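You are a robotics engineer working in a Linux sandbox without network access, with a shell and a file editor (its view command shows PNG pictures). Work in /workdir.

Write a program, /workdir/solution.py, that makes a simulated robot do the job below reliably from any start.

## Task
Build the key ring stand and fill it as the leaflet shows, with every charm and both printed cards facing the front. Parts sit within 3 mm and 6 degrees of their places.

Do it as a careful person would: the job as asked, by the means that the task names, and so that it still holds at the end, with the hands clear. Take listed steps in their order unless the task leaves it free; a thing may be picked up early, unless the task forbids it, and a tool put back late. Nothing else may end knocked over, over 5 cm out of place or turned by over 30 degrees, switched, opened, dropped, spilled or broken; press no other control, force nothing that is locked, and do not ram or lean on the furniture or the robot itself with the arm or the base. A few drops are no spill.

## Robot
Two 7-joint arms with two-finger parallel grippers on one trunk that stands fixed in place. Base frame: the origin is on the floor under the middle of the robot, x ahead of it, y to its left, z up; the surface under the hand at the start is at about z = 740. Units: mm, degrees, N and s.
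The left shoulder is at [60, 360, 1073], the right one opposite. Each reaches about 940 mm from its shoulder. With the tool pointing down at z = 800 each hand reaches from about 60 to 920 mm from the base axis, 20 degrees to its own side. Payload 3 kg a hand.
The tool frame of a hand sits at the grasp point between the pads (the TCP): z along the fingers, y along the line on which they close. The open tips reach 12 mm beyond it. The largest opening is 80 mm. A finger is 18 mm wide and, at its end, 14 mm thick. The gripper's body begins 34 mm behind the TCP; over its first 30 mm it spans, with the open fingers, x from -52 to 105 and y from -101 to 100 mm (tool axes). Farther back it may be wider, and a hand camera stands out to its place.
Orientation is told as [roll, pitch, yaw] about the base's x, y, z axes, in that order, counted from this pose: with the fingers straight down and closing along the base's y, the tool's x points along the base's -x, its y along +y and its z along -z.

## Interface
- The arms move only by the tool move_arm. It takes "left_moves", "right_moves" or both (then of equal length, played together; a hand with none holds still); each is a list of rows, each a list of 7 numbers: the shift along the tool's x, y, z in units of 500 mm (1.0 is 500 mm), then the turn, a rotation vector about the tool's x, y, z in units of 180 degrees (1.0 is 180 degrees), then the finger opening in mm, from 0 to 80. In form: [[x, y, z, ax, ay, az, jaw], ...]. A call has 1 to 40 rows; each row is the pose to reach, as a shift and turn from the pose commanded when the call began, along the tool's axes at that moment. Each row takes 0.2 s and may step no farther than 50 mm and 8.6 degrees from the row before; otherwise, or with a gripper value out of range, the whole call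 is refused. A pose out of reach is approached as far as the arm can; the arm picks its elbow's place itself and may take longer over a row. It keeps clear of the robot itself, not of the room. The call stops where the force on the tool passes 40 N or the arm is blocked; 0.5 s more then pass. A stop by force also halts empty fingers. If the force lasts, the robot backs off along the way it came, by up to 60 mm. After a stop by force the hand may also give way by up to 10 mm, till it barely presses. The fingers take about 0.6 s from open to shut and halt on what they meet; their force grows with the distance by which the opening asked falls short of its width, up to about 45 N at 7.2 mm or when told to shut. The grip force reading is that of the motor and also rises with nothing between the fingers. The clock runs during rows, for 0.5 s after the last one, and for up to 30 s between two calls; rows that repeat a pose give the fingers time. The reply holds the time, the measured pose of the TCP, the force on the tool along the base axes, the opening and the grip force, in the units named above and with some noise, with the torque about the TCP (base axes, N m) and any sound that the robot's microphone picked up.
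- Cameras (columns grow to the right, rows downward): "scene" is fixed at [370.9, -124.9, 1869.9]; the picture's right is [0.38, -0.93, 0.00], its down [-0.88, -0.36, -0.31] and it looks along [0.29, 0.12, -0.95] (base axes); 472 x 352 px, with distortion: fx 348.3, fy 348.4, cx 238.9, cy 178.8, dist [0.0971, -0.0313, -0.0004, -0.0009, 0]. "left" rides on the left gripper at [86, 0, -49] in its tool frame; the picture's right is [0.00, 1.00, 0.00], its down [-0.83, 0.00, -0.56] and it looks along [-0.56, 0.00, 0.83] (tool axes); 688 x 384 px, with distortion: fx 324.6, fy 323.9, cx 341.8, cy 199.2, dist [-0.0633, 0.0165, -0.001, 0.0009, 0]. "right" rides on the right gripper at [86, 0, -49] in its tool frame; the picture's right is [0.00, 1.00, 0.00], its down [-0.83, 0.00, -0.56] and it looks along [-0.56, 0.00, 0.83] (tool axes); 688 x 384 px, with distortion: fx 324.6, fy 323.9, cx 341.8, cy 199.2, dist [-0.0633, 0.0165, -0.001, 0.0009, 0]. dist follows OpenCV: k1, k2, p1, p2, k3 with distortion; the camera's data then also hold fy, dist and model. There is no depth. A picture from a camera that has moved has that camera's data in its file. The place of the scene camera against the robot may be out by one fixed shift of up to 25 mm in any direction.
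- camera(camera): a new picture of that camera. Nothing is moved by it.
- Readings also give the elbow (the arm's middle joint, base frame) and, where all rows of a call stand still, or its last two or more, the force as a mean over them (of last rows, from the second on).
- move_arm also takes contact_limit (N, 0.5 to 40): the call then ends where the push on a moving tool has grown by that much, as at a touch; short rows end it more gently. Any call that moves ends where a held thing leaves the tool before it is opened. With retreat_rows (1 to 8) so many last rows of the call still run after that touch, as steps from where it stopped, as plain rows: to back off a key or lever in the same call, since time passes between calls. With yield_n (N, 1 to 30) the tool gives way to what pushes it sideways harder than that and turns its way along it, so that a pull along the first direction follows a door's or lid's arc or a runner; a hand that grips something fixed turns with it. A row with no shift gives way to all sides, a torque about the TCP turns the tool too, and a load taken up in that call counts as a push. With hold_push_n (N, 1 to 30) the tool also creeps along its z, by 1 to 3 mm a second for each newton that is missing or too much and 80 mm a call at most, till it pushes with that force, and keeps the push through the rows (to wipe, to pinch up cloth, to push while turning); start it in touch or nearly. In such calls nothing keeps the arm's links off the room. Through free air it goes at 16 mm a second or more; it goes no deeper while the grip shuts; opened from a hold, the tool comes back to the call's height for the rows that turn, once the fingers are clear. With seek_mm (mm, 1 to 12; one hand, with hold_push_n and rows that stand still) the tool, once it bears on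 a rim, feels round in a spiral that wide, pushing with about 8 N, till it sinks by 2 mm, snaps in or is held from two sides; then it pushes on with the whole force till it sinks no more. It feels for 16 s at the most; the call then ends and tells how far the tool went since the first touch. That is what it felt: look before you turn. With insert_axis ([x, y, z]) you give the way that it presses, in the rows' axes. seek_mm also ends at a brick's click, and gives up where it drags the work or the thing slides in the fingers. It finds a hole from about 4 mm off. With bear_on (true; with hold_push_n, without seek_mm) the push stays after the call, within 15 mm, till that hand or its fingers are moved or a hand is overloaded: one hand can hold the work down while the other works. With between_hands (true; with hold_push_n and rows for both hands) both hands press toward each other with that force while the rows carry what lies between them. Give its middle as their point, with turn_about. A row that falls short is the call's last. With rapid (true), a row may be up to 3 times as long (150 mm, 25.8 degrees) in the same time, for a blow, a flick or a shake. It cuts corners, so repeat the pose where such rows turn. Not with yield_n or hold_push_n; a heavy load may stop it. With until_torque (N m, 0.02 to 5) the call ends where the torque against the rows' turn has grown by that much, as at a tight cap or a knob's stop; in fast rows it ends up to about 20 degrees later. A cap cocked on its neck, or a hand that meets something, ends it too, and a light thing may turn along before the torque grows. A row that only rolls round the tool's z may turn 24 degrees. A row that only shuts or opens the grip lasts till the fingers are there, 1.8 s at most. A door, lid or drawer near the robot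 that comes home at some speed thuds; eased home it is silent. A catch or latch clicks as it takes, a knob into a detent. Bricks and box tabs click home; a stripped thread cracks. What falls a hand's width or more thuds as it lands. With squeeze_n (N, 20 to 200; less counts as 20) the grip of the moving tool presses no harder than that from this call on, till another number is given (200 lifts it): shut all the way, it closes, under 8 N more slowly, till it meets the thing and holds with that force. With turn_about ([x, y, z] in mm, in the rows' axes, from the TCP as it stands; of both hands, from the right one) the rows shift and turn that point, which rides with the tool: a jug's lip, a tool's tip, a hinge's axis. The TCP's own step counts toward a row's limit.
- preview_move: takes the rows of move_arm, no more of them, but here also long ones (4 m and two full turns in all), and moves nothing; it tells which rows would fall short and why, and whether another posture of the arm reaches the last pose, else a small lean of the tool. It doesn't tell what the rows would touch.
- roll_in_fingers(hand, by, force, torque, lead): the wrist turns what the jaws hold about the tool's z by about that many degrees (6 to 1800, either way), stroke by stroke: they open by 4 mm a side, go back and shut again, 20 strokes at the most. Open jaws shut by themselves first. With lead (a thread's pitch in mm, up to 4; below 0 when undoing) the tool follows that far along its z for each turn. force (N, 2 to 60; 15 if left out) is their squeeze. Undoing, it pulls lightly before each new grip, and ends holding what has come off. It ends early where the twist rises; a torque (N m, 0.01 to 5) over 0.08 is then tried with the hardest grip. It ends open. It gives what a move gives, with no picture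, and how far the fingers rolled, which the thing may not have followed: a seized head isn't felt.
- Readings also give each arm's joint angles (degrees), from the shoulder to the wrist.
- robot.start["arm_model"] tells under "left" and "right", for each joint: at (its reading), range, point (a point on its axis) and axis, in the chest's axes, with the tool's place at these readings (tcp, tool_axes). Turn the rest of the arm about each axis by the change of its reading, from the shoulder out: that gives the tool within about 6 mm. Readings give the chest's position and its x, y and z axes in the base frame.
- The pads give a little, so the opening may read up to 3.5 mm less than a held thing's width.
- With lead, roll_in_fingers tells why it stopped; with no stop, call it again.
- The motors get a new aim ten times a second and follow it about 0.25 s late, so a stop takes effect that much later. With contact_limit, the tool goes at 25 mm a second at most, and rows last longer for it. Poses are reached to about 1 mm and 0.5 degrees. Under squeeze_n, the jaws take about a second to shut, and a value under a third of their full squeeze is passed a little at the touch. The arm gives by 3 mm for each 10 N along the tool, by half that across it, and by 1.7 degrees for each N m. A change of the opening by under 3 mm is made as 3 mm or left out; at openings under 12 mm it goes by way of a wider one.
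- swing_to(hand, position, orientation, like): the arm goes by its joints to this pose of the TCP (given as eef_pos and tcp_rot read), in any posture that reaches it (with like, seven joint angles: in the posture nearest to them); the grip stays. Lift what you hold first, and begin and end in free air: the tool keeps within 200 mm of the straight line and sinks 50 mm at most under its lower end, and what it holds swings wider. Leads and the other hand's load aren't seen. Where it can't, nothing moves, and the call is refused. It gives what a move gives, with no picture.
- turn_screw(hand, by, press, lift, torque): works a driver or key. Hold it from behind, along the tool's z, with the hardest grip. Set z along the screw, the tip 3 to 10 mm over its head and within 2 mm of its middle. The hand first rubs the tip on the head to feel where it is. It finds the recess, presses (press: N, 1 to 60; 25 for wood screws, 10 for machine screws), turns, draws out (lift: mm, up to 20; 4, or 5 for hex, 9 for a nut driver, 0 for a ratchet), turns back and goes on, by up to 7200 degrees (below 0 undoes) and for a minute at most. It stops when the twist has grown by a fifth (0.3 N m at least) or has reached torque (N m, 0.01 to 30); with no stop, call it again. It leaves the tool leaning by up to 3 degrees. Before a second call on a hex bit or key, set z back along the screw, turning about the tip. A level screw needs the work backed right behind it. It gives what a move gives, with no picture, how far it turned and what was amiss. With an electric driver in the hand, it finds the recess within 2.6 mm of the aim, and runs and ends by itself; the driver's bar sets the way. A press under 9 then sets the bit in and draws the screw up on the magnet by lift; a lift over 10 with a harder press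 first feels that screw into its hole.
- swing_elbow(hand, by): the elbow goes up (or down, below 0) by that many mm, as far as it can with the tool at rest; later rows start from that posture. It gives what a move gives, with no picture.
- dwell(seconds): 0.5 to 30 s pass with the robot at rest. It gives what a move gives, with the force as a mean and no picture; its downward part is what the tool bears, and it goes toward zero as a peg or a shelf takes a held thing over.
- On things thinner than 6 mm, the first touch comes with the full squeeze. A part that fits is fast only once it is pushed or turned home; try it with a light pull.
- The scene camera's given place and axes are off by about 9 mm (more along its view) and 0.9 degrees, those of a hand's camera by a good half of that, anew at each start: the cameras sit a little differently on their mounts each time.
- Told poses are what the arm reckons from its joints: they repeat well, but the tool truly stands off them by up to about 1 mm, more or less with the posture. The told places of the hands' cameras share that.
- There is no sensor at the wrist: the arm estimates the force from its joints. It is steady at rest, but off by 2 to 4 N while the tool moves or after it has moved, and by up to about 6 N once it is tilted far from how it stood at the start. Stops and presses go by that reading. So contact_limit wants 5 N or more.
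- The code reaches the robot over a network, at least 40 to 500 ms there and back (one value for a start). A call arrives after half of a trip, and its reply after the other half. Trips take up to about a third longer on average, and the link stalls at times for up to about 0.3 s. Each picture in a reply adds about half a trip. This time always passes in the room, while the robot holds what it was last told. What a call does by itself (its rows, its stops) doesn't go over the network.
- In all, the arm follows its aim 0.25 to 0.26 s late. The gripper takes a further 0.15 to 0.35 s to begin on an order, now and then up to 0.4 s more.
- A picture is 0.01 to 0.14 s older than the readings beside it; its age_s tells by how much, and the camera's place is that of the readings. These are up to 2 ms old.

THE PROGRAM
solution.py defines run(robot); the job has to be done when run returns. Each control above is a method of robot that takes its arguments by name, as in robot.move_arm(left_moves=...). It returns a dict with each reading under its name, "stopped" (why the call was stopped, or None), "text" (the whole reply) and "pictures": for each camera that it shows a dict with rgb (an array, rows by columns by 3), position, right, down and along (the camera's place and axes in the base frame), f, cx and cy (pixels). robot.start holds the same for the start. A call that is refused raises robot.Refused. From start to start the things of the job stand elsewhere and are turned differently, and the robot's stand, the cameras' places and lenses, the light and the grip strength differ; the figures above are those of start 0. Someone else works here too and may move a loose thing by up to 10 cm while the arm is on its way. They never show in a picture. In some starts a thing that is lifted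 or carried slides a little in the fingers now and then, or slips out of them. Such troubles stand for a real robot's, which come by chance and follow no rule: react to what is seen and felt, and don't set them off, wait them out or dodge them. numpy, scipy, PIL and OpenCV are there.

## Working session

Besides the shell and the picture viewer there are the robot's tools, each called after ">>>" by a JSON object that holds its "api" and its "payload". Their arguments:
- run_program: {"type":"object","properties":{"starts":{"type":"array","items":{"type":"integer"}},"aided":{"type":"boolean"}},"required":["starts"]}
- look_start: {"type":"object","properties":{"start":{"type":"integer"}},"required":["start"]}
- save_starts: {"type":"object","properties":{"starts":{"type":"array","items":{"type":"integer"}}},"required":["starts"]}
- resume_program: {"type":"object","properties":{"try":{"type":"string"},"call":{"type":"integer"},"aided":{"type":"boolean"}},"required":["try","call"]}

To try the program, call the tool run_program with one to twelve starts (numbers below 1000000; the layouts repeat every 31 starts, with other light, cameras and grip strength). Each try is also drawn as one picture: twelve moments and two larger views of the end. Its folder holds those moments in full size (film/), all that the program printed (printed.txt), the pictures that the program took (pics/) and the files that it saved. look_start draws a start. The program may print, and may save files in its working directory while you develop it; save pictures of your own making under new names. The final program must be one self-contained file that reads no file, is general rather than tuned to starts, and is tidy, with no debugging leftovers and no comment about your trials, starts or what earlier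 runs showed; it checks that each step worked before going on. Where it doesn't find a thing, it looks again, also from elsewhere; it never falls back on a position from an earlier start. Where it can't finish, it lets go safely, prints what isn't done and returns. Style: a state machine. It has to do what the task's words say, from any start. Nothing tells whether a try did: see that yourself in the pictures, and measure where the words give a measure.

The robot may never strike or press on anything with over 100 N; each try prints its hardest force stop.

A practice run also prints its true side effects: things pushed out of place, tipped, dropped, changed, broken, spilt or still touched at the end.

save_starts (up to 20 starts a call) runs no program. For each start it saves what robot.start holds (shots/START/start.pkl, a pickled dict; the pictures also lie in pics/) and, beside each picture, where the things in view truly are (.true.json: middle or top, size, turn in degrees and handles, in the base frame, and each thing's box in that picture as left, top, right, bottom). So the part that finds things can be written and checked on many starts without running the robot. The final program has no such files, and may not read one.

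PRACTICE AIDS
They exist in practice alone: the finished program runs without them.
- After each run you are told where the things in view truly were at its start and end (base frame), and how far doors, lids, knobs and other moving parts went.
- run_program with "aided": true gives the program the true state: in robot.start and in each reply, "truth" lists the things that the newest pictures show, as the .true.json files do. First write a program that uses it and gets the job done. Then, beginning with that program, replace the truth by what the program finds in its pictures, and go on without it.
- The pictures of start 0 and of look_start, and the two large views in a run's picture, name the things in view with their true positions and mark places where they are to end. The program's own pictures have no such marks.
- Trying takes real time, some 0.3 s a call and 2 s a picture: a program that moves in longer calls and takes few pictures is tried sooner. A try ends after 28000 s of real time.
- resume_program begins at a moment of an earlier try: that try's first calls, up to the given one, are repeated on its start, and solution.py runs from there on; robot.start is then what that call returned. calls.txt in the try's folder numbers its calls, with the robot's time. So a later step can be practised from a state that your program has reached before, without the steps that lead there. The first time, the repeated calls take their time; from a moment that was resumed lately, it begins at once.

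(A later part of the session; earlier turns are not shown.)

```bash
cd /workdir && wc -l src/*.py && cp -r src src_bak_ctx11 && cat src/j_job.py | sed -n 1,330p
```

```text
   179 src/a_geometry.py
   101 src/b_kit.py
   180 src/c_vision.py
   146 src/d_search.py
   160 src/e_stray.py
   184 src/f_arms.py
   493 src/g_plans.py
   755 src/j_job.py
  2198 total
# --------------------------------------------------------------------------- the state machine

LOOSE = [3, 3, 0.7, 0.15, 0.15, 1.0]             # doubts: mm along and degrees about x, y, z
FIXED = [4, 0.01, 0.01, 0.01, 0.01, 0.3]
ON_AN_EDGE = [2, 3, 1, 0.5, 2, 1]
IN_SEAT = [0.8, 0.8, 0.5, 0.3, 0.5, 0.3]
ASKEW = [1.5, 1.5, 3, 2, 2, 1]
IN_FINGERS = [0.6, 0.3, 0.6, 0.15, 0.3, 0.15]
SLID = [4, 0.3, 4, 0.15, 3, 0.15]
CAMERA = [4, 4, 8, 0.5, 0.5, 0.5]
WELL_SEEN, IN_PLACE, SEATED = 0.65, 0.78, 0.55   # share of the edges that a good fit meets: afar, near by, in the stand
MOST_SETBACKS, MOST_FAILURES, MOST_DRAGS, MOST_PUSHES = 15, 30, 10, 20
SEARCH_SPOTS = np.array(list(itertools.product((600.0, 780.0), np.arange(-400, 401, 160.0))))
ALOFT = 1050.0                                   # over this height a hand is clear of everything
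EMPTY = 0.25                                     # opening of shut fingers that hold nothing


class State(Enum):
    SURVEY = "survey"
    CHOOSE = "choose"
    TAKE = "take"
    DRAG = "drag"
    HOIST = "hoist"
    SET_IN = "set_in"
    CHECK = "check"
    RETREAT = "retreat"
    SEARCH = "search"
    RECOVER = "recover"
    PUSH = "push"
    PICK_UP = "pick_up"
    EXAMINE = "examine"
    REGRIP = "regrip"
    HAND_OVER = "hand_over"
    SET_DOWN = "set_down"
    INSPECT = "inspect"
    FINISH = "finish"


def lean_of(part):
    return CARD_LEAN if part.shape is KEY_RING else 0


def resting_height(part):
    return BOARD_Z - min(low[2] for low, _ in part.shape.bulk)


def levelled(part, place=None):
    """The pose of a part that stands flat on the board at this place, or at its own."""
    place = part.pose if place is None else place
    return pose(*place[:2, 3], resting_height(part), yaw=heading(place))


class Job:
    """Each state is a method that does one step and names the next state."""

    def __init__(self, robot):
        self.arms = self.left, self.right = Arm(robot, "left"), Arm(robot, "right")
        self.refusal = robot.Refused
        self.parts, self.seats = [], []
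        self.missing, self.just_found, self.failed = [], [], []
        self.rack_drawn = False
        self.base = self.rack = self.board = self.table = self.site = self.plan = self.relay = None
        self.setbacks = self.drags = self.pushes = self.tries_to_leave = 0

    def run(self):
        state = State.SURVEY
        while state is not None:
            try:
                state = getattr(self, state.value)()
            except (Trouble, self.refusal) as trouble:
                state = self.after_trouble(state, trouble)
        undone = [seat.label for seat in self.seats or leaflet(None) if seat.part is None]
        print("not done: " + ", ".join(undone) if undone else "the stand is built and filled")

    def after_trouble(self, state, trouble):
        """A held part gets a second try and is then put back; an empty hand draws back and plans anew."""
        print(f"{state.value}: {trouble}")
        self.setbacks += 1
        plan = self.plan
        if state is State.FINISH:
            self.tries_to_leave += 1
            return State.FINISH if self.tries_to_leave < 3 else None
        if state is State.SURVEY:
            return State.SURVEY if self.setbacks < 4 else State.FINISH
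        if state in (State.CHOOSE, State.INSPECT) or self.setbacks > MOST_SETBACKS:
            return State.FINISH
        if state in (State.CHECK, State.RECOVER):
            return state
        if not plan.part.held:
            self.failed.append(plan.key)
            plan.part.misses += state is State.PICK_UP
            return State.CHOOSE if state is State.RETREAT else State.RETREAT
        if plan.arm.gap < EMPTY:
            return State.RECOVER
        plan.attempts += 1
        if state in (State.PICK_UP, State.EXAMINE, State.REGRIP, State.HAND_OVER, State.SET_DOWN):
            return State.REGRIP if plan.attempts < 3 else State.SET_DOWN
        if plan.attempts == 1 and plan.part.shape in CARDS:
            return State.EXAMINE
        if plan.attempts == 2:
            self.failed.append(plan.key)
            plan.seat = plan.part.origin
        return State.SET_IN if plan.attempts < 5 else State.SET_DOWN

    # ---- getting about

    def travel(self, arm, goal, jaw=None):
        """Brings the arm to the goal, with the other one out of its way."""
        holding = self.held_by(arm) is not None
        self.park(self.other(arm))
        if arm.jams > 1 or (not holding and (abs(arm.joints[2]) > 33 or lies_low(arm.aim) or lies_low(goal))):
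            self.park(arm)
        if not holding and lies_low(goal) and not arm.swing(raised(goal, OVER_LOW)):
            raise Trouble("the hand cannot get down so low")
        arm.move(*plan_route(arm, self.parts, goal, arm.gap if holding else max(arm.gap, jaw or 0)), jaw=jaw)

    def rise(self, arm):
        """Brings the arm up into free air; from an awkward posture it goes by the joints."""
        if arm.aim[2, 3] > ALOFT:
            return
        low = lies_low(arm.aim)
        if low and arm.jams < 2:
            arm.move((raised(arm.aim, OVER_LOW), CAREFUL))
        if not ((low or arm.jams > 1) and arm.swing(arm.rest)):
            arm.move(*plan_route(arm, self.parts, tool(640, 240 * arm.sign, ALOFT + 10), arm.gap))

    def park(self, arm):
        """Going by the joints also undoes the elbow's creeping sideways as the wrist turns to and fro."""
        if distance_between(arm.aim, arm.rest) > 20:
            self.rise(arm)
            if not arm.swing(arm.rest):
                arm.move((arm.rest, FAST))

    def other(self, arm):
        return self.right if arm is self.left else self.left

    def held_by(self, arm):
        return next((part for part in self.parts if part.carrier is arm.grasp), None)

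    def family(self, part):
        return [other for other in self.parts if other.rides_on(part)]

    # ---- measuring

    def add(self, *arguments, **named):
        self.parts.append(Part(*arguments, **named))
        return self.parts[-1]

    def measure(self, picture, root):
        """Fits a loose thing and what stands on it anew; tells whether it is still about where it was."""
        before = root.local
        if root.shape is RAIL and tilt(before) > 4:
            doubt = ON_AN_EDGE
        else:
            doubt, root.local = LOOSE, levelled(root)
        fit([picture], self.parts, {root: doubt})
        enough = IN_PLACE - (0.15 if root in self.just_found else 0)
        self.just_found = []
        if support([picture], self.parts, self.family(root), play=1.0) >= enough:
            return True
        root.local = before
        self.missing = [part for part in self.loose() if part.shape is root.shape]
        return False

    def loose(self):
        """The things on the board that are still needed."""
        return [part for part in self.parts
                if part.carrier is None and not part.fallen and (part.shape in (BASE, RAIL) or len(self.family(part)) > 1)]

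    def refit(self, picture, part, near, far):
        """Fits a part that has some play, near where it was and farther off; returns how good either fit is.

        The second one is kept only if it is plainly the better.
        """
        before, qualities, places = part.local, [], []
        seen = self.family(part) if part.shape is None else [part]
        for doubt, search in ((near, False), (far, True)):
            part.local = before
            fit([picture], self.parts, {part: doubt}, search=search)
            qualities.append(support([picture], self.parts, seen))
            places.append(part.local)
        part.local = places[qualities[1] > qualities[0] + 0.15]
        return qualities

    def seen_pose(self, picture, part):
        """Where one picture shows a part that stands in a seat, and how well."""
        nominal = part.local
        quality = max(self.refit(picture, part, IN_SEAT, ASKEW))
        seen, part.local = part.pose, nominal
        return seen, quality

    def locate(self, pictures, part, region, last_known=False):
        """Searches the region for a missing thing, perhaps at its last place first; tells whether it was found."""
        others = [other.pose for other in self.parts if other.shape is part.shape and other not in self.missing]
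        before = part.local

        def free(place):
            return not any((np.abs((inv(other) @ place)[:2, 3]) < (20, 200)).all() for other in others)

        def trials():
            if last_known:
                yield levelled(part), IN_PLACE
            for guess in candidates(pictures, PATTERNS[part.shape], region, 5):
                yield guess, WELL_SEEN

        for guess, enough in trials():
            if free(guess) and settle(pictures, self.parts, part, guess) >= enough and free(part.pose):
                self.missing.remove(part)
                return True
        part.local = before
        return False

    # ---- states

    def survey(self):
        """Looks over the table, calibrates both cameras on the kit, and finds every part."""
        pictures = {arm: [] for arm in self.arms}
        shift = (0, 35, -35)[self.setbacks % 3]
        for x, aside, z, yaw in ((540, 270, 1040, 0), (690, 175, 1010, 50), (690, 175, 1010, -20),
                                 (690, 175, 1010, -90), (690, 175, 1010, -160)):
            paths = {}
            for arm in self.arms:
                goal, arm.jaw = tool(x + shift, aside * arm.sign - 25, z - shift / 2, yaw=yaw * arm.sign), 14
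                paths[arm] = arm.path((goal, FAST)) + [goal]
            drive(paths)
            for arm in self.arms:
                pictures[arm].append(arm.look())
        self.parts = []
        self.base = self.add("base", BASE, np.eye(4))
        for guess in candidates(sum(pictures.values(), []), PATTERNS[BASE], KIT_AREA, 5):
            for arm in self.arms:
                self.base.local, arm.mount = guess, arm.told_mount
                fit(pictures[arm], self.parts, {self.base: [4, 4, 0.3, 0.05, 0.05, 1.5]}, CAMERA)
            if settle(pictures[self.right], self.parts, self.base, self.base.local) >= WELL_SEEN:
                break
        else:
            raise Trouble("the base is not to be seen")
        self.find_kit(pictures)
        for arm in self.arms:
            roots = {part: LOOSE for part in self.parts if part.shape in (BASE, HOLDER, RACK)}
            for root in roots:
                root.local = levelled(root)
            if overhang(self.board, [self.base.pose])[0] > 16:
                roots[self.base] = ASKEW
            fit(pictures[arm], self.parts, roots, CAMERA, search=False)
        self.tell_colours(pictures[self.left])
        self.table = self.add("table", TABLE, RACK_TO_TABLE @ pose(*self.rack.pose[:3, 3]))
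        fit(pictures[self.left], self.parts, {self.table: FIXED, self.board: LOOSE})
        self.left.wall = self.table.pose[1, 3]
        self.site = building_site(self.base, self.board, self.parts, self.left)
        self.seats = leaflet(self.base)
        return State.CHOOSE

    def find_kit(self, pictures):
        holder = self.add("parts holder", HOLDER, np.eye(4))
        for y in (90, 20):
            self.add("side", SIDE, pose(0, y), holder)
        self.add("post", POST, pose(0, -60, yaw=90), holder)
        self.rack = self.add("card rack", RACK, np.eye(4))
        cards = [("sign", SIGN, 0), ("price card", PRICE_CARD, 0)] + 12 * [("key ring", KEY_RING, CARD_LEAN)]
        for (name, shape, lean), (x, y, _) in zip(cards, RACK_SLOTS):
            self.add(name, shape, pose(x, y, 2), self.rack, lean)
        self.missing = [holder, self.rack, *(self.add("rail", RAIL, np.eye(4)) for _ in STEPS)]
        for part in list(self.missing):
            order = self.arms if part is self.rack else self.arms[::-1]
            if not any(self.locate(pictures[arm], part, KIT_AREA) for arm in order):
                raise Trouble(f"the {part.name} is not to be seen")
        self.board = self.add("board", BOARD, levelled(self.rack) @ RACK_TO_BOARD)

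    def tell_colours(self, pictures):
        """Names each key ring after the colour of its card; there are three of each."""
        rings = [part for part in self.parts if part.shape is KEY_RING]
        colours = [face_colour(pictures, self.parts, ring) for ring in rings]
        if any(colour is None for colour in colours):
            raise Trouble("not every key ring is to be seen")
        names = [name for name in CARD_COLOURS for _ in STEPS]
        misfit = np.linalg.norm(np.array(colours)[:, None] - [CARD_COLOURS[name] for name in names], axis=2)
        for ring, index in zip(rings, linear_sum_assignment(misfit ** 2)[1]):
            ring.name = names[index]

    def due(self):
        """The empty seats that wait for no other."""
        return [seat for seat in self.seats
                if seat.part is None and all(earlier.part or earlier.put_off for earlier in seat.after)]

    def choose(self):
        """Picks the next errand; a card that cannot be had for now is put off."""
        due = self.due()
        if not due:
            return State.INSPECT
        if self.base_is_caught():
            due = [min(due, key=lambda seat: seat.pose[0, 3] if seat.wants == "side" else np.inf)]
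        self.plan = next(filter(None, self.plans(due)), None)
        if self.plan is None:
            seat = next((seat for seat in due if not seat.put_off), due[0])
            if seat.put_off or seat.wants in ("side", "post", "rail"):
                raise Trouble(f"no way to put in the {seat.label}")
            print(f"the {seat.label} has to wait")
            seat.put_off = True
            return State.CHOOSE
        if not self.plan.part.fallen:
            return State.TAKE
        if self.plan.part not in self.just_found:
            return State.RECOVER
        return State.PUSH if isinstance(self.plan, Push) else State.PICK_UP

    def plans(self, due):
        """Plans for the next errand, the most direct kind first; None where there is none of a kind."""
        def best(options):
            return best_plan(self.parts, options, self.failed)

        def rescues(parts):
            for part in parts:
                yield best(transfers(self.arms, [part], [seat for seat in due if seat.wants == part.name]))
                yield best(pick_ups(self.arms, self.parts, part))
                yield part.shape in CARDS and best(scoops(self.arms, self.parts, part))

        offered = {seat: self.offered_for(seat) for seat in due}
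        tidy = {seat: [part for part in parts if not part.fallen] for seat, parts in offered.items()}
        fallen = [part for part in self.parts if part.fallen and any(part in parts for parts in offered.values())]
        yield len(self.family(self.base)) == 2 and self.plan_for_base(4, 10)
        yield from rescues(part for part in fallen if part.misses < 2)
        for name, seat in {seat.wants: seat for seat in due}.items():
            yield best(transfers(self.arms, tidy[seat], [seat for seat in due if seat.wants == name]))
            yield best(transfers(self.arms, [part for part in tidy[seat] if part.root is not self.base], halfway([seat])))
        yield any(tidy.values()) and (self.plan_for_base(2.5, 6) or self.plan_for_rack(sum(tidy.values(), [])))
        yield from (best(transfers(self.arms, parts, [None])) for parts in tidy.values())
        if self.pushes < MOST_PUSHES:
            yield from (best(pushes(self.arms, self.parts, part, self.rack, self.table.pose[0, 3]))
                        for part in fallen if part.shape in CARDS)
```

```bash
cd /workdir && sed -n 330,760p src/j_job.py
```

```text
                        for part in fallen if part.shape in CARDS)
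        yield from rescues(part for part in fallen if part.misses >= 2)

    def base_is_caught(self):
        return overhang(self.board, [self.base.pose])[0] > 16 and self.base.pose[0, 3] < self.site[0] - 12

    def plan_for_base(self, degrees, distance):
        """With a side or a rail for a handle, the base is turned to face the robot and drawn near."""
        (x, y), yaw = self.base.pose[:2, 3], heading(self.base.pose)
        if self.drags >= MOST_DRAGS or (abs(yaw) < degrees and np.linalg.norm(self.site - (x, y)) < distance):
            return None
        self.drags += 1
        ways = ([level_way((x, y, yaw), (x + 40, y, yaw))] if self.base_is_caught() else
                ways_to_site(self.base, self.board, self.parts, self.site))
        handles = [part for part in self.family(self.base) if part.shape in (SIDE, RAIL)]
        return plan_drag(self.arms, self.parts, handles, ways)

    def offered_for(self, seat):
        """The parts that could go into a seat; one that waits in the stand for a new grip comes first."""
        seated = [other.part for other in self.seats]
        offered = [part for part in self.parts if part.name == seat.wants and part not in seated]
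        return [part for part in offered if part.root is self.base] or offered

    def plan_for_rack(self, wanted):
        """A rack with a card that is out of reach is drawn a little nearer by a card in its middle."""
        if self.rack_drawn or not any(part.root is self.rack for part in wanted):
            return None
        self.rack_drawn = True
        x, y = self.rack.pose[:2, 3]
        yaw = heading(self.rack.pose)
        cards = sorted(self.family(self.rack)[1:], key=lambda card: abs(card.local[1, 3]) + card.local[0, 3] / 10)
        return plan_drag(self.arms, self.parts, cards[:2], [level_way((x, y, yaw), (x - 35, y, yaw))])

    def take(self):
        """Looks at the part from close by, grips it and, unless it is a handle, lifts it out."""
        plan = self.plan
        arm, part, planned = plan.arm, plan.part, plan.taking
        self.travel(arm, backed_off(planned, 30), jaw=plan.opening)
        picture = arm.look()
        if not self.measure(picture, part.root):
            return State.SEARCH
        if distance_between(plan.taking, planned) > 5 or angle_between(plan.taking, planned) > 3:
            return State.CHOOSE
        target = plan.taking
        firm = part if part.shape in (SIDE, POST, RAIL) else part.carrier
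        if firm.carrier is not None:
            target = self.seen_pose(picture, firm)[0] @ inv(firm.pose) @ target
        part.origin = self.place_of(part)
        self.close_on(plan, target)
        if plan.drag:
            return State.HOIST if part.root is self.base and self.base_is_caught() else State.DRAG
        self.book(plan, target)
        arm.move((raised(target, SEAT_DEPTH + HOVER), SLOW))
        return State.SET_IN if plan.seat else State.REGRIP

    def close_on(self, plan, target):
        arm, play = plan.arm, 1.35 + plan.part.fallen * plan.grip.width / 4
        entry = plan.entry if plan.sweep else target
        arm.move((backed_off(entry, 20), CAREFUL), (entry, SLOW))
        arm.move(jaw=0)
        if plan.sweep:
            arm.move(*((place, CREEP) for place in plan.sweep[1:]), (raised(target, 4), CREEP))
        if arm.gap < EMPTY or abs(arm.gap + 0.65 - plan.grip.width) > play:
            raise Trouble(f"the fingers did not close on the {plan.part.name}")

    def book(self, plan, target):
        """From now on the part counts as held by the plan's arm, whose fingers have shut near the target."""
        local = inv(plan.grip.pose)
        local[[0, 2], 3] += (inv(plan.arm.pose) @ target)[[0, 2], 3]
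        plan.arm.grasp.local = np.eye(4)
        plan.part.put(local, plan.arm.grasp)
        self.plan = replace(plan, turn=0)

    def place_of(self, part):
        """A seat that stands for the place where a part is now."""
        label = f"{part.name} in its former place"
        if part.carrier is None:
            return Seat(label, part.name, levelled(part))
        return Seat(label, part.name, part.local @ tipped(-part.lean), Seat(label, "", None, part=part.carrier))

    def drag(self):
        """Slides a carrier over the board by the part that stands in it, a stretch at a time."""
        arm, carrier, way = self.plan.arm, self.plan.part.root, self.plan.drag
        square, gap = inv(levelled(carrier)) @ arm.aim, arm.gap
        hold, twisted = raised(square, 2), False
        while way and arm.gap < gap + 10:
            count = 2 if twisted else 4
            place, way = way[:count][-1], way[count:]
            if arm.margin(place @ hold) < 0:
                break
            arm.move((place @ hold, SLOW))
            carrier.local = place
            if twisted or arm.gap > gap + 0.6:
                self.follow_twist(arm, carrier, square, arm.gap - gap)
                hold, twisted = inv(carrier.pose) @ arm.aim, arm.gap > gap + 0.6
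            if np.linalg.norm(arm.force[:2]) > 12:
                break
        return self.end_drag(arm, carrier)

    def hoist(self):
        """Feet that hang over the board's edge would catch on it: the handle, canted in its slot, lifts them."""
        arm, start = self.plan.arm, self.plan.arm.aim
        foot = pose(*self.plan.part.pose[:3, 3]) @ pose(z=-SEAT_DEPTH / 2)
        canted = foot @ pose(pitch=7.5) @ inv(foot) @ start
        shift = self.plan.drag[-1] @ inv(self.base.pose)
        arm.move((canted, CREEP), (raised(canted, 5), CREEP), (shift @ raised(canted, 5), SLOW), (shift @ start, CREEP))
        self.base.local = self.plan.drag[-1]
        return self.end_drag(arm, self.base)

    def end_drag(self, arm, carrier):
        self.let_go(self.plan)
        if self.measure(arm.look(), carrier):
            return State.CHOOSE
        self.missing = self.loose()
        return State.SEARCH

    def follow_twist(self, arm, carrier, hold, pried):
        """A dragged thing lags behind by as much as it pries the fingers open; a picture tells which way."""
        picture, results = arm.look(), []
        for way in (1, -1):
            carrier.local = levelled(carrier, arm.pose @ pose(yaw=way * (1.5 + 3.1 * max(pried, 0))) @ inv(hold))
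            fit([picture], self.parts, {carrier: [4, 4, 1, 0.5, 0.5, 2]})
            results.append((support([picture], self.parts, [carrier], play=1.0), carrier.local))
        carrier.local = levelled(carrier, max(results, key=lambda result: result[0])[1])

    def let_go(self, plan, by=30):
        plan.arm.move(jaw=max(plan.opening, min(plan.arm.gap + 5, 80)))
        plan.arm.move((backed_off(plan.arm.aim, by), CAREFUL))

    def set_in(self):
        """Carries the held part over its seat, measures both, feels the part in and lets it go."""
        arm, part, seat = self.plan.arm, self.plan.part, self.plan.seat
        host, before = seat.host and seat.host.part, seat.pose
        self.travel(arm, raised(seat.pose @ inv(arm.grasp.local @ part.local), seat.depth + HOVER))
        picture = self.look_holding(arm)
        if host and not self.measure(picture, host.root):
            return State.SEARCH
        if distance_between(seat.pose, before) > 5:
            return State.SET_IN
        target = self.seen_pose(picture, host)[0] @ seat.local if host and host.carrier else seat.pose
        unmoved, slid = self.refit(picture, arm.grasp, IN_FINGERS, SLID)
        if part.shape in CARDS and not self.plan.examined and unmoved < max(0.62, slid - 0.07):
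            return State.EXAMINE
        if part.shape not in CARDS and max(unmoved, slid) < IN_PLACE:
            near = arm.grasp.local
            if find_in_fingers(picture, self.parts, part, 12) < max(unmoved, slid) + 0.1:
                arm.grasp.local = near
        if not self.feel_in(arm, target @ inv(arm.grasp.local @ part.local), seat):
            raise Trouble(f"the {seat.label} does not go in")
        part.put(seat.local, host, lean_of(part))
        self.let_go(self.plan)
        return State.CHECK

    def look_holding(self, arm, *watched):
        picture = arm.look(*watched)
        if self.plan.part.held and self.plan.arm.gap < EMPTY:
            raise Trouble(f"the {self.plan.part.name} is gone from the fingers")
        return picture

    def feel_in(self, arm, goal, seat):
        """Lowers the part a little past the rim, circles there until it sinks, and pushes it home."""
        def height():
            return arm.pose[2, 3] - goal[2, 3]

        arm.move((raised(goal, seat.depth + 2.5), SLOW))
        aim = pose(*(arm.aim - arm.pose)[:2, 3] / 2) @ goal
        pressing = raised(aim, seat.depth - 5.5)
        arm.move((pressing, CREEP))
        for radius in self.plan.handling.circles:
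            if seat.depth - 3.8 < height() < seat.depth + 2:
                drive({arm: [pose(yaw=angle) @ pose(radius) @ pose(yaw=-angle) @ pressing
                             for angle in range(0, 361, 45)] + [pressing]})
        if height() <= seat.depth - 3.8:
            for push in (2.5, 6) if not seat.drop else (-seat.drop,):
                arm.move((raised(aim, -push), CREEP))
                if height() < 2:
                    break
            may_have_slid = self.plan.attempts or self.plan.part.shape in CARDS
            if height() < seat.drop + 2.5 or (may_have_slid and height() < seat.depth / 2):
                arm.move((raised(aim, height() - 0.3), SLOW))
                return True
        arm.move((raised(aim, seat.depth + HOVER), SLOW))
        return False

    def check(self):
        """Makes sure from a picture that the part sits in its seat; for a card only one from the front will do."""
        arm, part, seat = self.plan.arm, self.plan.part, self.plan.seat
        if seat is part.origin and part.root is not self.base:
            return State.CHOOSE
        at_a_glance = part.shape not in CARDS and self.astray(arm.look(), [part]) == []
        if not at_a_glance and self.astray(self.front_view(arm, part.middle[2]), [part]):
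            return State.RECOVER
        self.tick_off(seat, part)
        return State.CHOOSE

    def tick_off(self, seat, part):
        if seat in self.due():
            seat.part = part
            print(f"{seat.label} is in")

    def front_view(self, arm, height):
        """A picture of the stand from the front that shows what is at this height."""
        self.travel(arm, arm.within_reach(levelled(self.base) @ tool(-170, 0, max(230, height - DECK_Z + 130), pitch=-25)))
        return arm.look()

    def astray(self, picture, parts):
        """Those parts of the stand that the picture does not show in their seats."""
        self.measure(picture, self.base)
        sights = [(part, *self.seen_pose(picture, part)) for part in parts]
        return [part for part, seen, quality in sights if quality < SEATED
                or distance_between(seen, part.pose) > 3.5 or angle_between(seen, part.pose) > 5]

    def retreat(self):
        """Takes an empty hand back from whatever it met; a part that was not between the fingers is looked for."""
        missed = self.plan.arm.jaw == 0 and not self.plan.drag
        self.let_go(self.plan)
        return State.RECOVER if missed else State.CHOOSE

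    def search(self):
        """Looks for things that are no longer where they were, first near those places, then all over."""
        pictures, sought = [], list(self.missing)
        holding = self.plan.arm if self.held_by(self.plan.arm) else None
        for attempt, (back, aside, yaw) in enumerate(((50, 0, 0), (0, 60, -90), (120, 120, -45), (120, -120, 0))):
            seen_from = []
            for x, y in sorted((part.pose[:2, 3] for part in self.missing), key=lambda place: place[1]):
                if all(abs(y - other) > 150 for other in seen_from):
                    seen_from.append(y)
                    arm = holding or (self.left if y > -100 else self.right)
                    view = tool(x - back, y + aside * arm.sign, 1080 if holding else 1030, yaw=yaw * arm.sign)
                    self.travel(arm, arm.within_reach(view))
                    pictures.append(self.look_holding(arm))
            for part in list(self.missing):
                near = np.clip(part.pose[:2, 3] + [[-130], [130]], *KIT_AREA)
                self.locate(pictures, part, near if attempt < 2 else KIT_AREA, last_known=True)
            if not self.missing:
                self.just_found = sought
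                return State.SET_IN if holding else State.CHOOSE
        raise Trouble(f"the {self.missing[0].name} is not to be found")

    def recover(self):
        """Looks for a fallen part: where it was last, where it came from and was to go, and then all over."""
        part = self.plan.part
        seats = [seat for seat in (part.origin, self.plan.seat) if seat and seat.host]
        expected = [seat.pose @ tipped(lean_of(part)) for seat in seats] + [part.pose]
        last, origin = part.middle[:2], part.origin.pose[:2, 3]
        back = np.clip(origin - last, -40, 40) if part.held else 0
        part.put(part.pose, None, fallen=True)
        others, seen_from = [other for other in self.parts if other is not part], []
        for spot in (last + back, origin, *(place[:2, 3] for place in expected), *SEARCH_SPOTS):
            if all(np.linalg.norm(spot - other) > 70 for other in seen_from):
                seen_from.append(spot)
                if self.find_near(spot, part, others, expected):
                    break
        else:
            print(f"the {part.name} is not to be found")
            self.parts = others
            return State.CHOOSE
        self.just_found = [part]
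        for seat, place in zip(seats, expected):
            if part.shape.coincide(place, part.pose, 4) and (part.shape not in CARDS or angle_between(place, part.pose) < 30):
                part.put(seat.local, seat.host.part, lean_of(part))
                self.tick_off(seat, part)
        return State.CHOOSE

    def find_near(self, spot, part, others, expected):
        """Looks at a spot from four sides; tells whether the fallen part lies there."""
        arm, size, pictures = self.left if spot[1] > -100 else self.right, np.ptp(part.shape.points, axis=0).max(), []
        part.local = pose(z=-ENDLESS)
        for yaw in (65, -20, -105, -190):
            view = arm.within_reach(tool(*spot, 940 if size < 150 else 1000, yaw=yaw * arm.sign))
            while view[2, 3] < ALOFT and room(obstacles(others), [view], 14)[0] < 20:
                view = arm.within_reach(raised(view, 15))
            self.travel(arm, view, jaw=14)
            pictures.append(arm.look())
        self.measure_around(pictures, others)
        reach = 100 + size / 2
        region = np.array([[*(spot - reach), TABLE_Z - 12], [*(spot + reach), 1000]])
        found = find_fallen(pictures, self.parts, part, region, expected) >= WELL_SEEN
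        if found and part.shape in CARDS:
            face_forward(part, sum(lettering(picture, self.parts, part) for picture in pictures))
        return found

    def measure_around(self, pictures, parts):
        """Fits anew what the pictures show of the loose things; one that has been knocked away is sought."""
        roots = [part for part in parts if part.carrier is None]
        for root in roots:
            if root.shape in PATTERNS and not root.fallen and 0 < support(pictures, parts, [root], 1.0, 400) < WELL_SEEN:
                self.missing = [root]
                self.locate(pictures, root, np.clip(root.pose[:2, 3] + [[-130], [130]], *KIT_AREA), last_known=True)
            elif root.shape in (BASE, HOLDER, RACK):
                root.local = levelled(root)
        fit(pictures, parts, {root: FIXED if root is self.table else LOOSE for root in roots}, search=False)

    def push(self):
        """Feels for the floor behind a card, and slides the card along with the finger tips."""
        plan, self.just_found = self.plan, []
        arm, start, end = plan.arm, plan.sweep[0], plan.sweep[-1]
        self.pushes, plan.part.misses = self.pushes + 1, 0
        self.travel(arm, raised(start, 30), jaw=plan.opening)
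        arm.look()
        arm.move((raised(start, 5), SLOW), (raised(start, -3.5), CREEP))
        felt = arm.pose[2, 3] - start[2, 3]
        skim = 0.6 if start[2, 3] > RACK_TOP - 4 else -0.3     # tips that rub on the rack would take it along
        height, back = felt + skim if felt > -2.3 else 0.0, pose(*(6 * unit((start - end)[:3, 3])))
        arm.move((raised(start, height), CREEP), (raised(end, height), SLOW))
        plan.part.local = back @ end @ inv(start) @ plan.part.local
        arm.move((back @ raised(end, 4), SLOW), (back @ raised(end, 30), CAREFUL))
        return State.RECOVER

    def pick_up(self):
        """Takes a fallen part as it lies."""
        plan, self.just_found = self.plan, []
        target = plan.taking
        self.travel(plan.arm, backed_off(plan.entry, 45 if lies_low(target) else 30), jaw=plan.opening)
        plan.arm.look()
        self.close_on(plan, target)
        self.book(plan, target)
        plan.arm.move((raised(target, SEAT_DEPTH + HOVER), SLOW))
        return State.EXAMINE if plan.part.shape in CARDS else State.REGRIP

    def examine(self):
        """Shows both faces of a held card to the other camera, to tell its place in the fingers and its front."""
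        arm, part = self.plan.arm, self.plan.part
        looker, shown = self.other(arm), MEETING @ tool(y=60 * arm.sign, roll=-50 * arm.sign)
        view = tool(pitch=-30, yaw=90 * arm.sign)
        view[:3, 3] = apply(shown, np.array([0, 0, 30])) - apply(view @ looker.mount, np.array([0, 0, 190]))
        self.park(looker)
        self.rise(arm)
        counts, places = 0, []
        for spin in (0, 180):
            if not (arm.swing(shown @ pose(yaw=spin)) and (spin or looker.swing(view))):
                raise Trouble(f"the {part.name} cannot be shown to the other hand")
            picture = self.look_holding(looker, arm)
            find_in_fingers(picture, self.parts, part, 96)
            if support([picture], self.parts, [part], play=1.0) < WELL_SEEN:
                raise Trouble(f"the {part.name} is not to be made out in the fingers")
            counts = counts + lettering(picture, self.parts, part)
            places.append(to_vector(arm.grasp.local))
        arm.grasp.local = from_vector(np.mean(places, axis=0))
        face_forward(part, counts)
        self.plan.examined = True
        looker.move((backed_off(view, 60), FAST))
        return State.REGRIP

    def regrip(self):
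        """Goes on to the seat if the grip allows that; otherwise the other hand is to take the part over."""
        plan, part = self.plan, self.plan.part
        plan = self.plan = replace(plan, grip=Grip(inv(part.pose) @ plan.arm.pose, plan.grip.width, 0))
        due = [seat for seat in self.due() if seat.wants == part.name]
        for seats in (due, halfway(due)):
            setting = best_plan(self.parts, settings(plan, seats), self.failed)
            if setting:
                self.plan = replace(setting, attempts=plan.attempts, examined=plan.examined)
                self.book(self.plan, plan.arm.pose)
                self.park(self.other(plan.arm))
                if plan.arm.aim[2, 3] > ALOFT:
                    seated = setting.seat.pose @ setting.grip.pose
                    plan.arm.swing(plan.arm.within_reach(raised(seated, MEETING[2, 3] - seated[2, 3])))
                return State.SET_IN
        self.relay = plan_hand_over(plan, self.arms, self.parts, due + halfway(due), self.failed)
        if self.relay is None or len(self.failed) > MOST_FAILURES:
            raise Trouble(f"no way to grip the {part.name} anew")
        return State.HAND_OVER

    def hand_over(self):
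        """Both hands meet in free air, and the empty one takes the part from the other."""
        giving, taking = self.plan, self.relay
        self.failed.append(taking.key)
        self.park(taking.arm)
        self.rise(giving.arm)
        for place in meetings(giving, taking):
            aside = pose(y=STAND_OFF * giving.arm.sign) @ place @ giving.hold
            if giving.arm.swing(aside) and taking.arm.swing(place @ backed_off(taking.hold, STAND_OFF)):
                break
        else:
            raise Trouble(f"the hands cannot meet at the {giving.part.name}")
        giving.arm.move((place @ giving.hold, CAREFUL))
        try:
            taking.arm.move((backed_off(taking.taking, 30), CAREFUL), jaw=taking.opening)
            self.look_holding(taking.arm, giving.arm)
            target = taking.taking
            self.close_on(taking, target)
            self.book(replace(taking, attempts=giving.attempts), target)
        finally:
            self.let_go(taking if self.plan is giving else giving, STAND_OFF)
        return State.REGRIP

    def inspect(self):
        """Looks the finished stand over from the front; a card that is not in its seat after all is sought again."""
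        doubted = [seat.part for seat in self.seats]
        for height in (DECK_Z, DECK_Z + 200):
            doubted = self.astray(self.front_view(self.left, height), doubted)
        for seat in self.seats:
            if seat.part in doubted and seat.part.shape in CARDS and self.setbacks < MOST_SETBACKS:
                self.plan, seat.part = replace(self.plan, part=seat.part, seat=seat), None
                self.setbacks += 4
                return State.RECOVER
        for part in doubted:
            print(f"a {part.name} may not be fully home")
        return State.FINISH

    def set_down(self):
        """Lays a part that is held in a way that leads nowhere on a free spot, to take it anew from there."""
        arm, part = self.plan.arm, self.plan.part
        hold, solids = inv(arm.pose) @ part.pose, obstacles(self.parts, arm)
        height = 4 + max(apply(hold, part.shape.points)[:, 2].max(), 12)
        spots = [self.board.pose @ tool(x, y, height, yaw=yaw)
                 for x in range(-110, 111, 20) for y in range(-380, 381, 40) for yaw in (0, 90)]
        spots = [spot for spot in spots if arm.margin(spot) > 10]
        spot = spots[room(solids, [raised(spot, 15) for spot in spots], 80, [(hold, part.shape.bulk)]).argmax()]
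        self.rise(arm)
        self.travel(arm, raised(spot, HOVER))
        arm.move((spot, CREEP))
        part.put(part.pose, None, fallen=True)
        self.let_go(self.plan)
        return State.RECOVER

    def finish(self):
        if self.plan and self.plan.part.held:
            self.set_down()
        for arm in self.arms:
            self.park(arm)


def run(robot):
    Job(robot).run()
```

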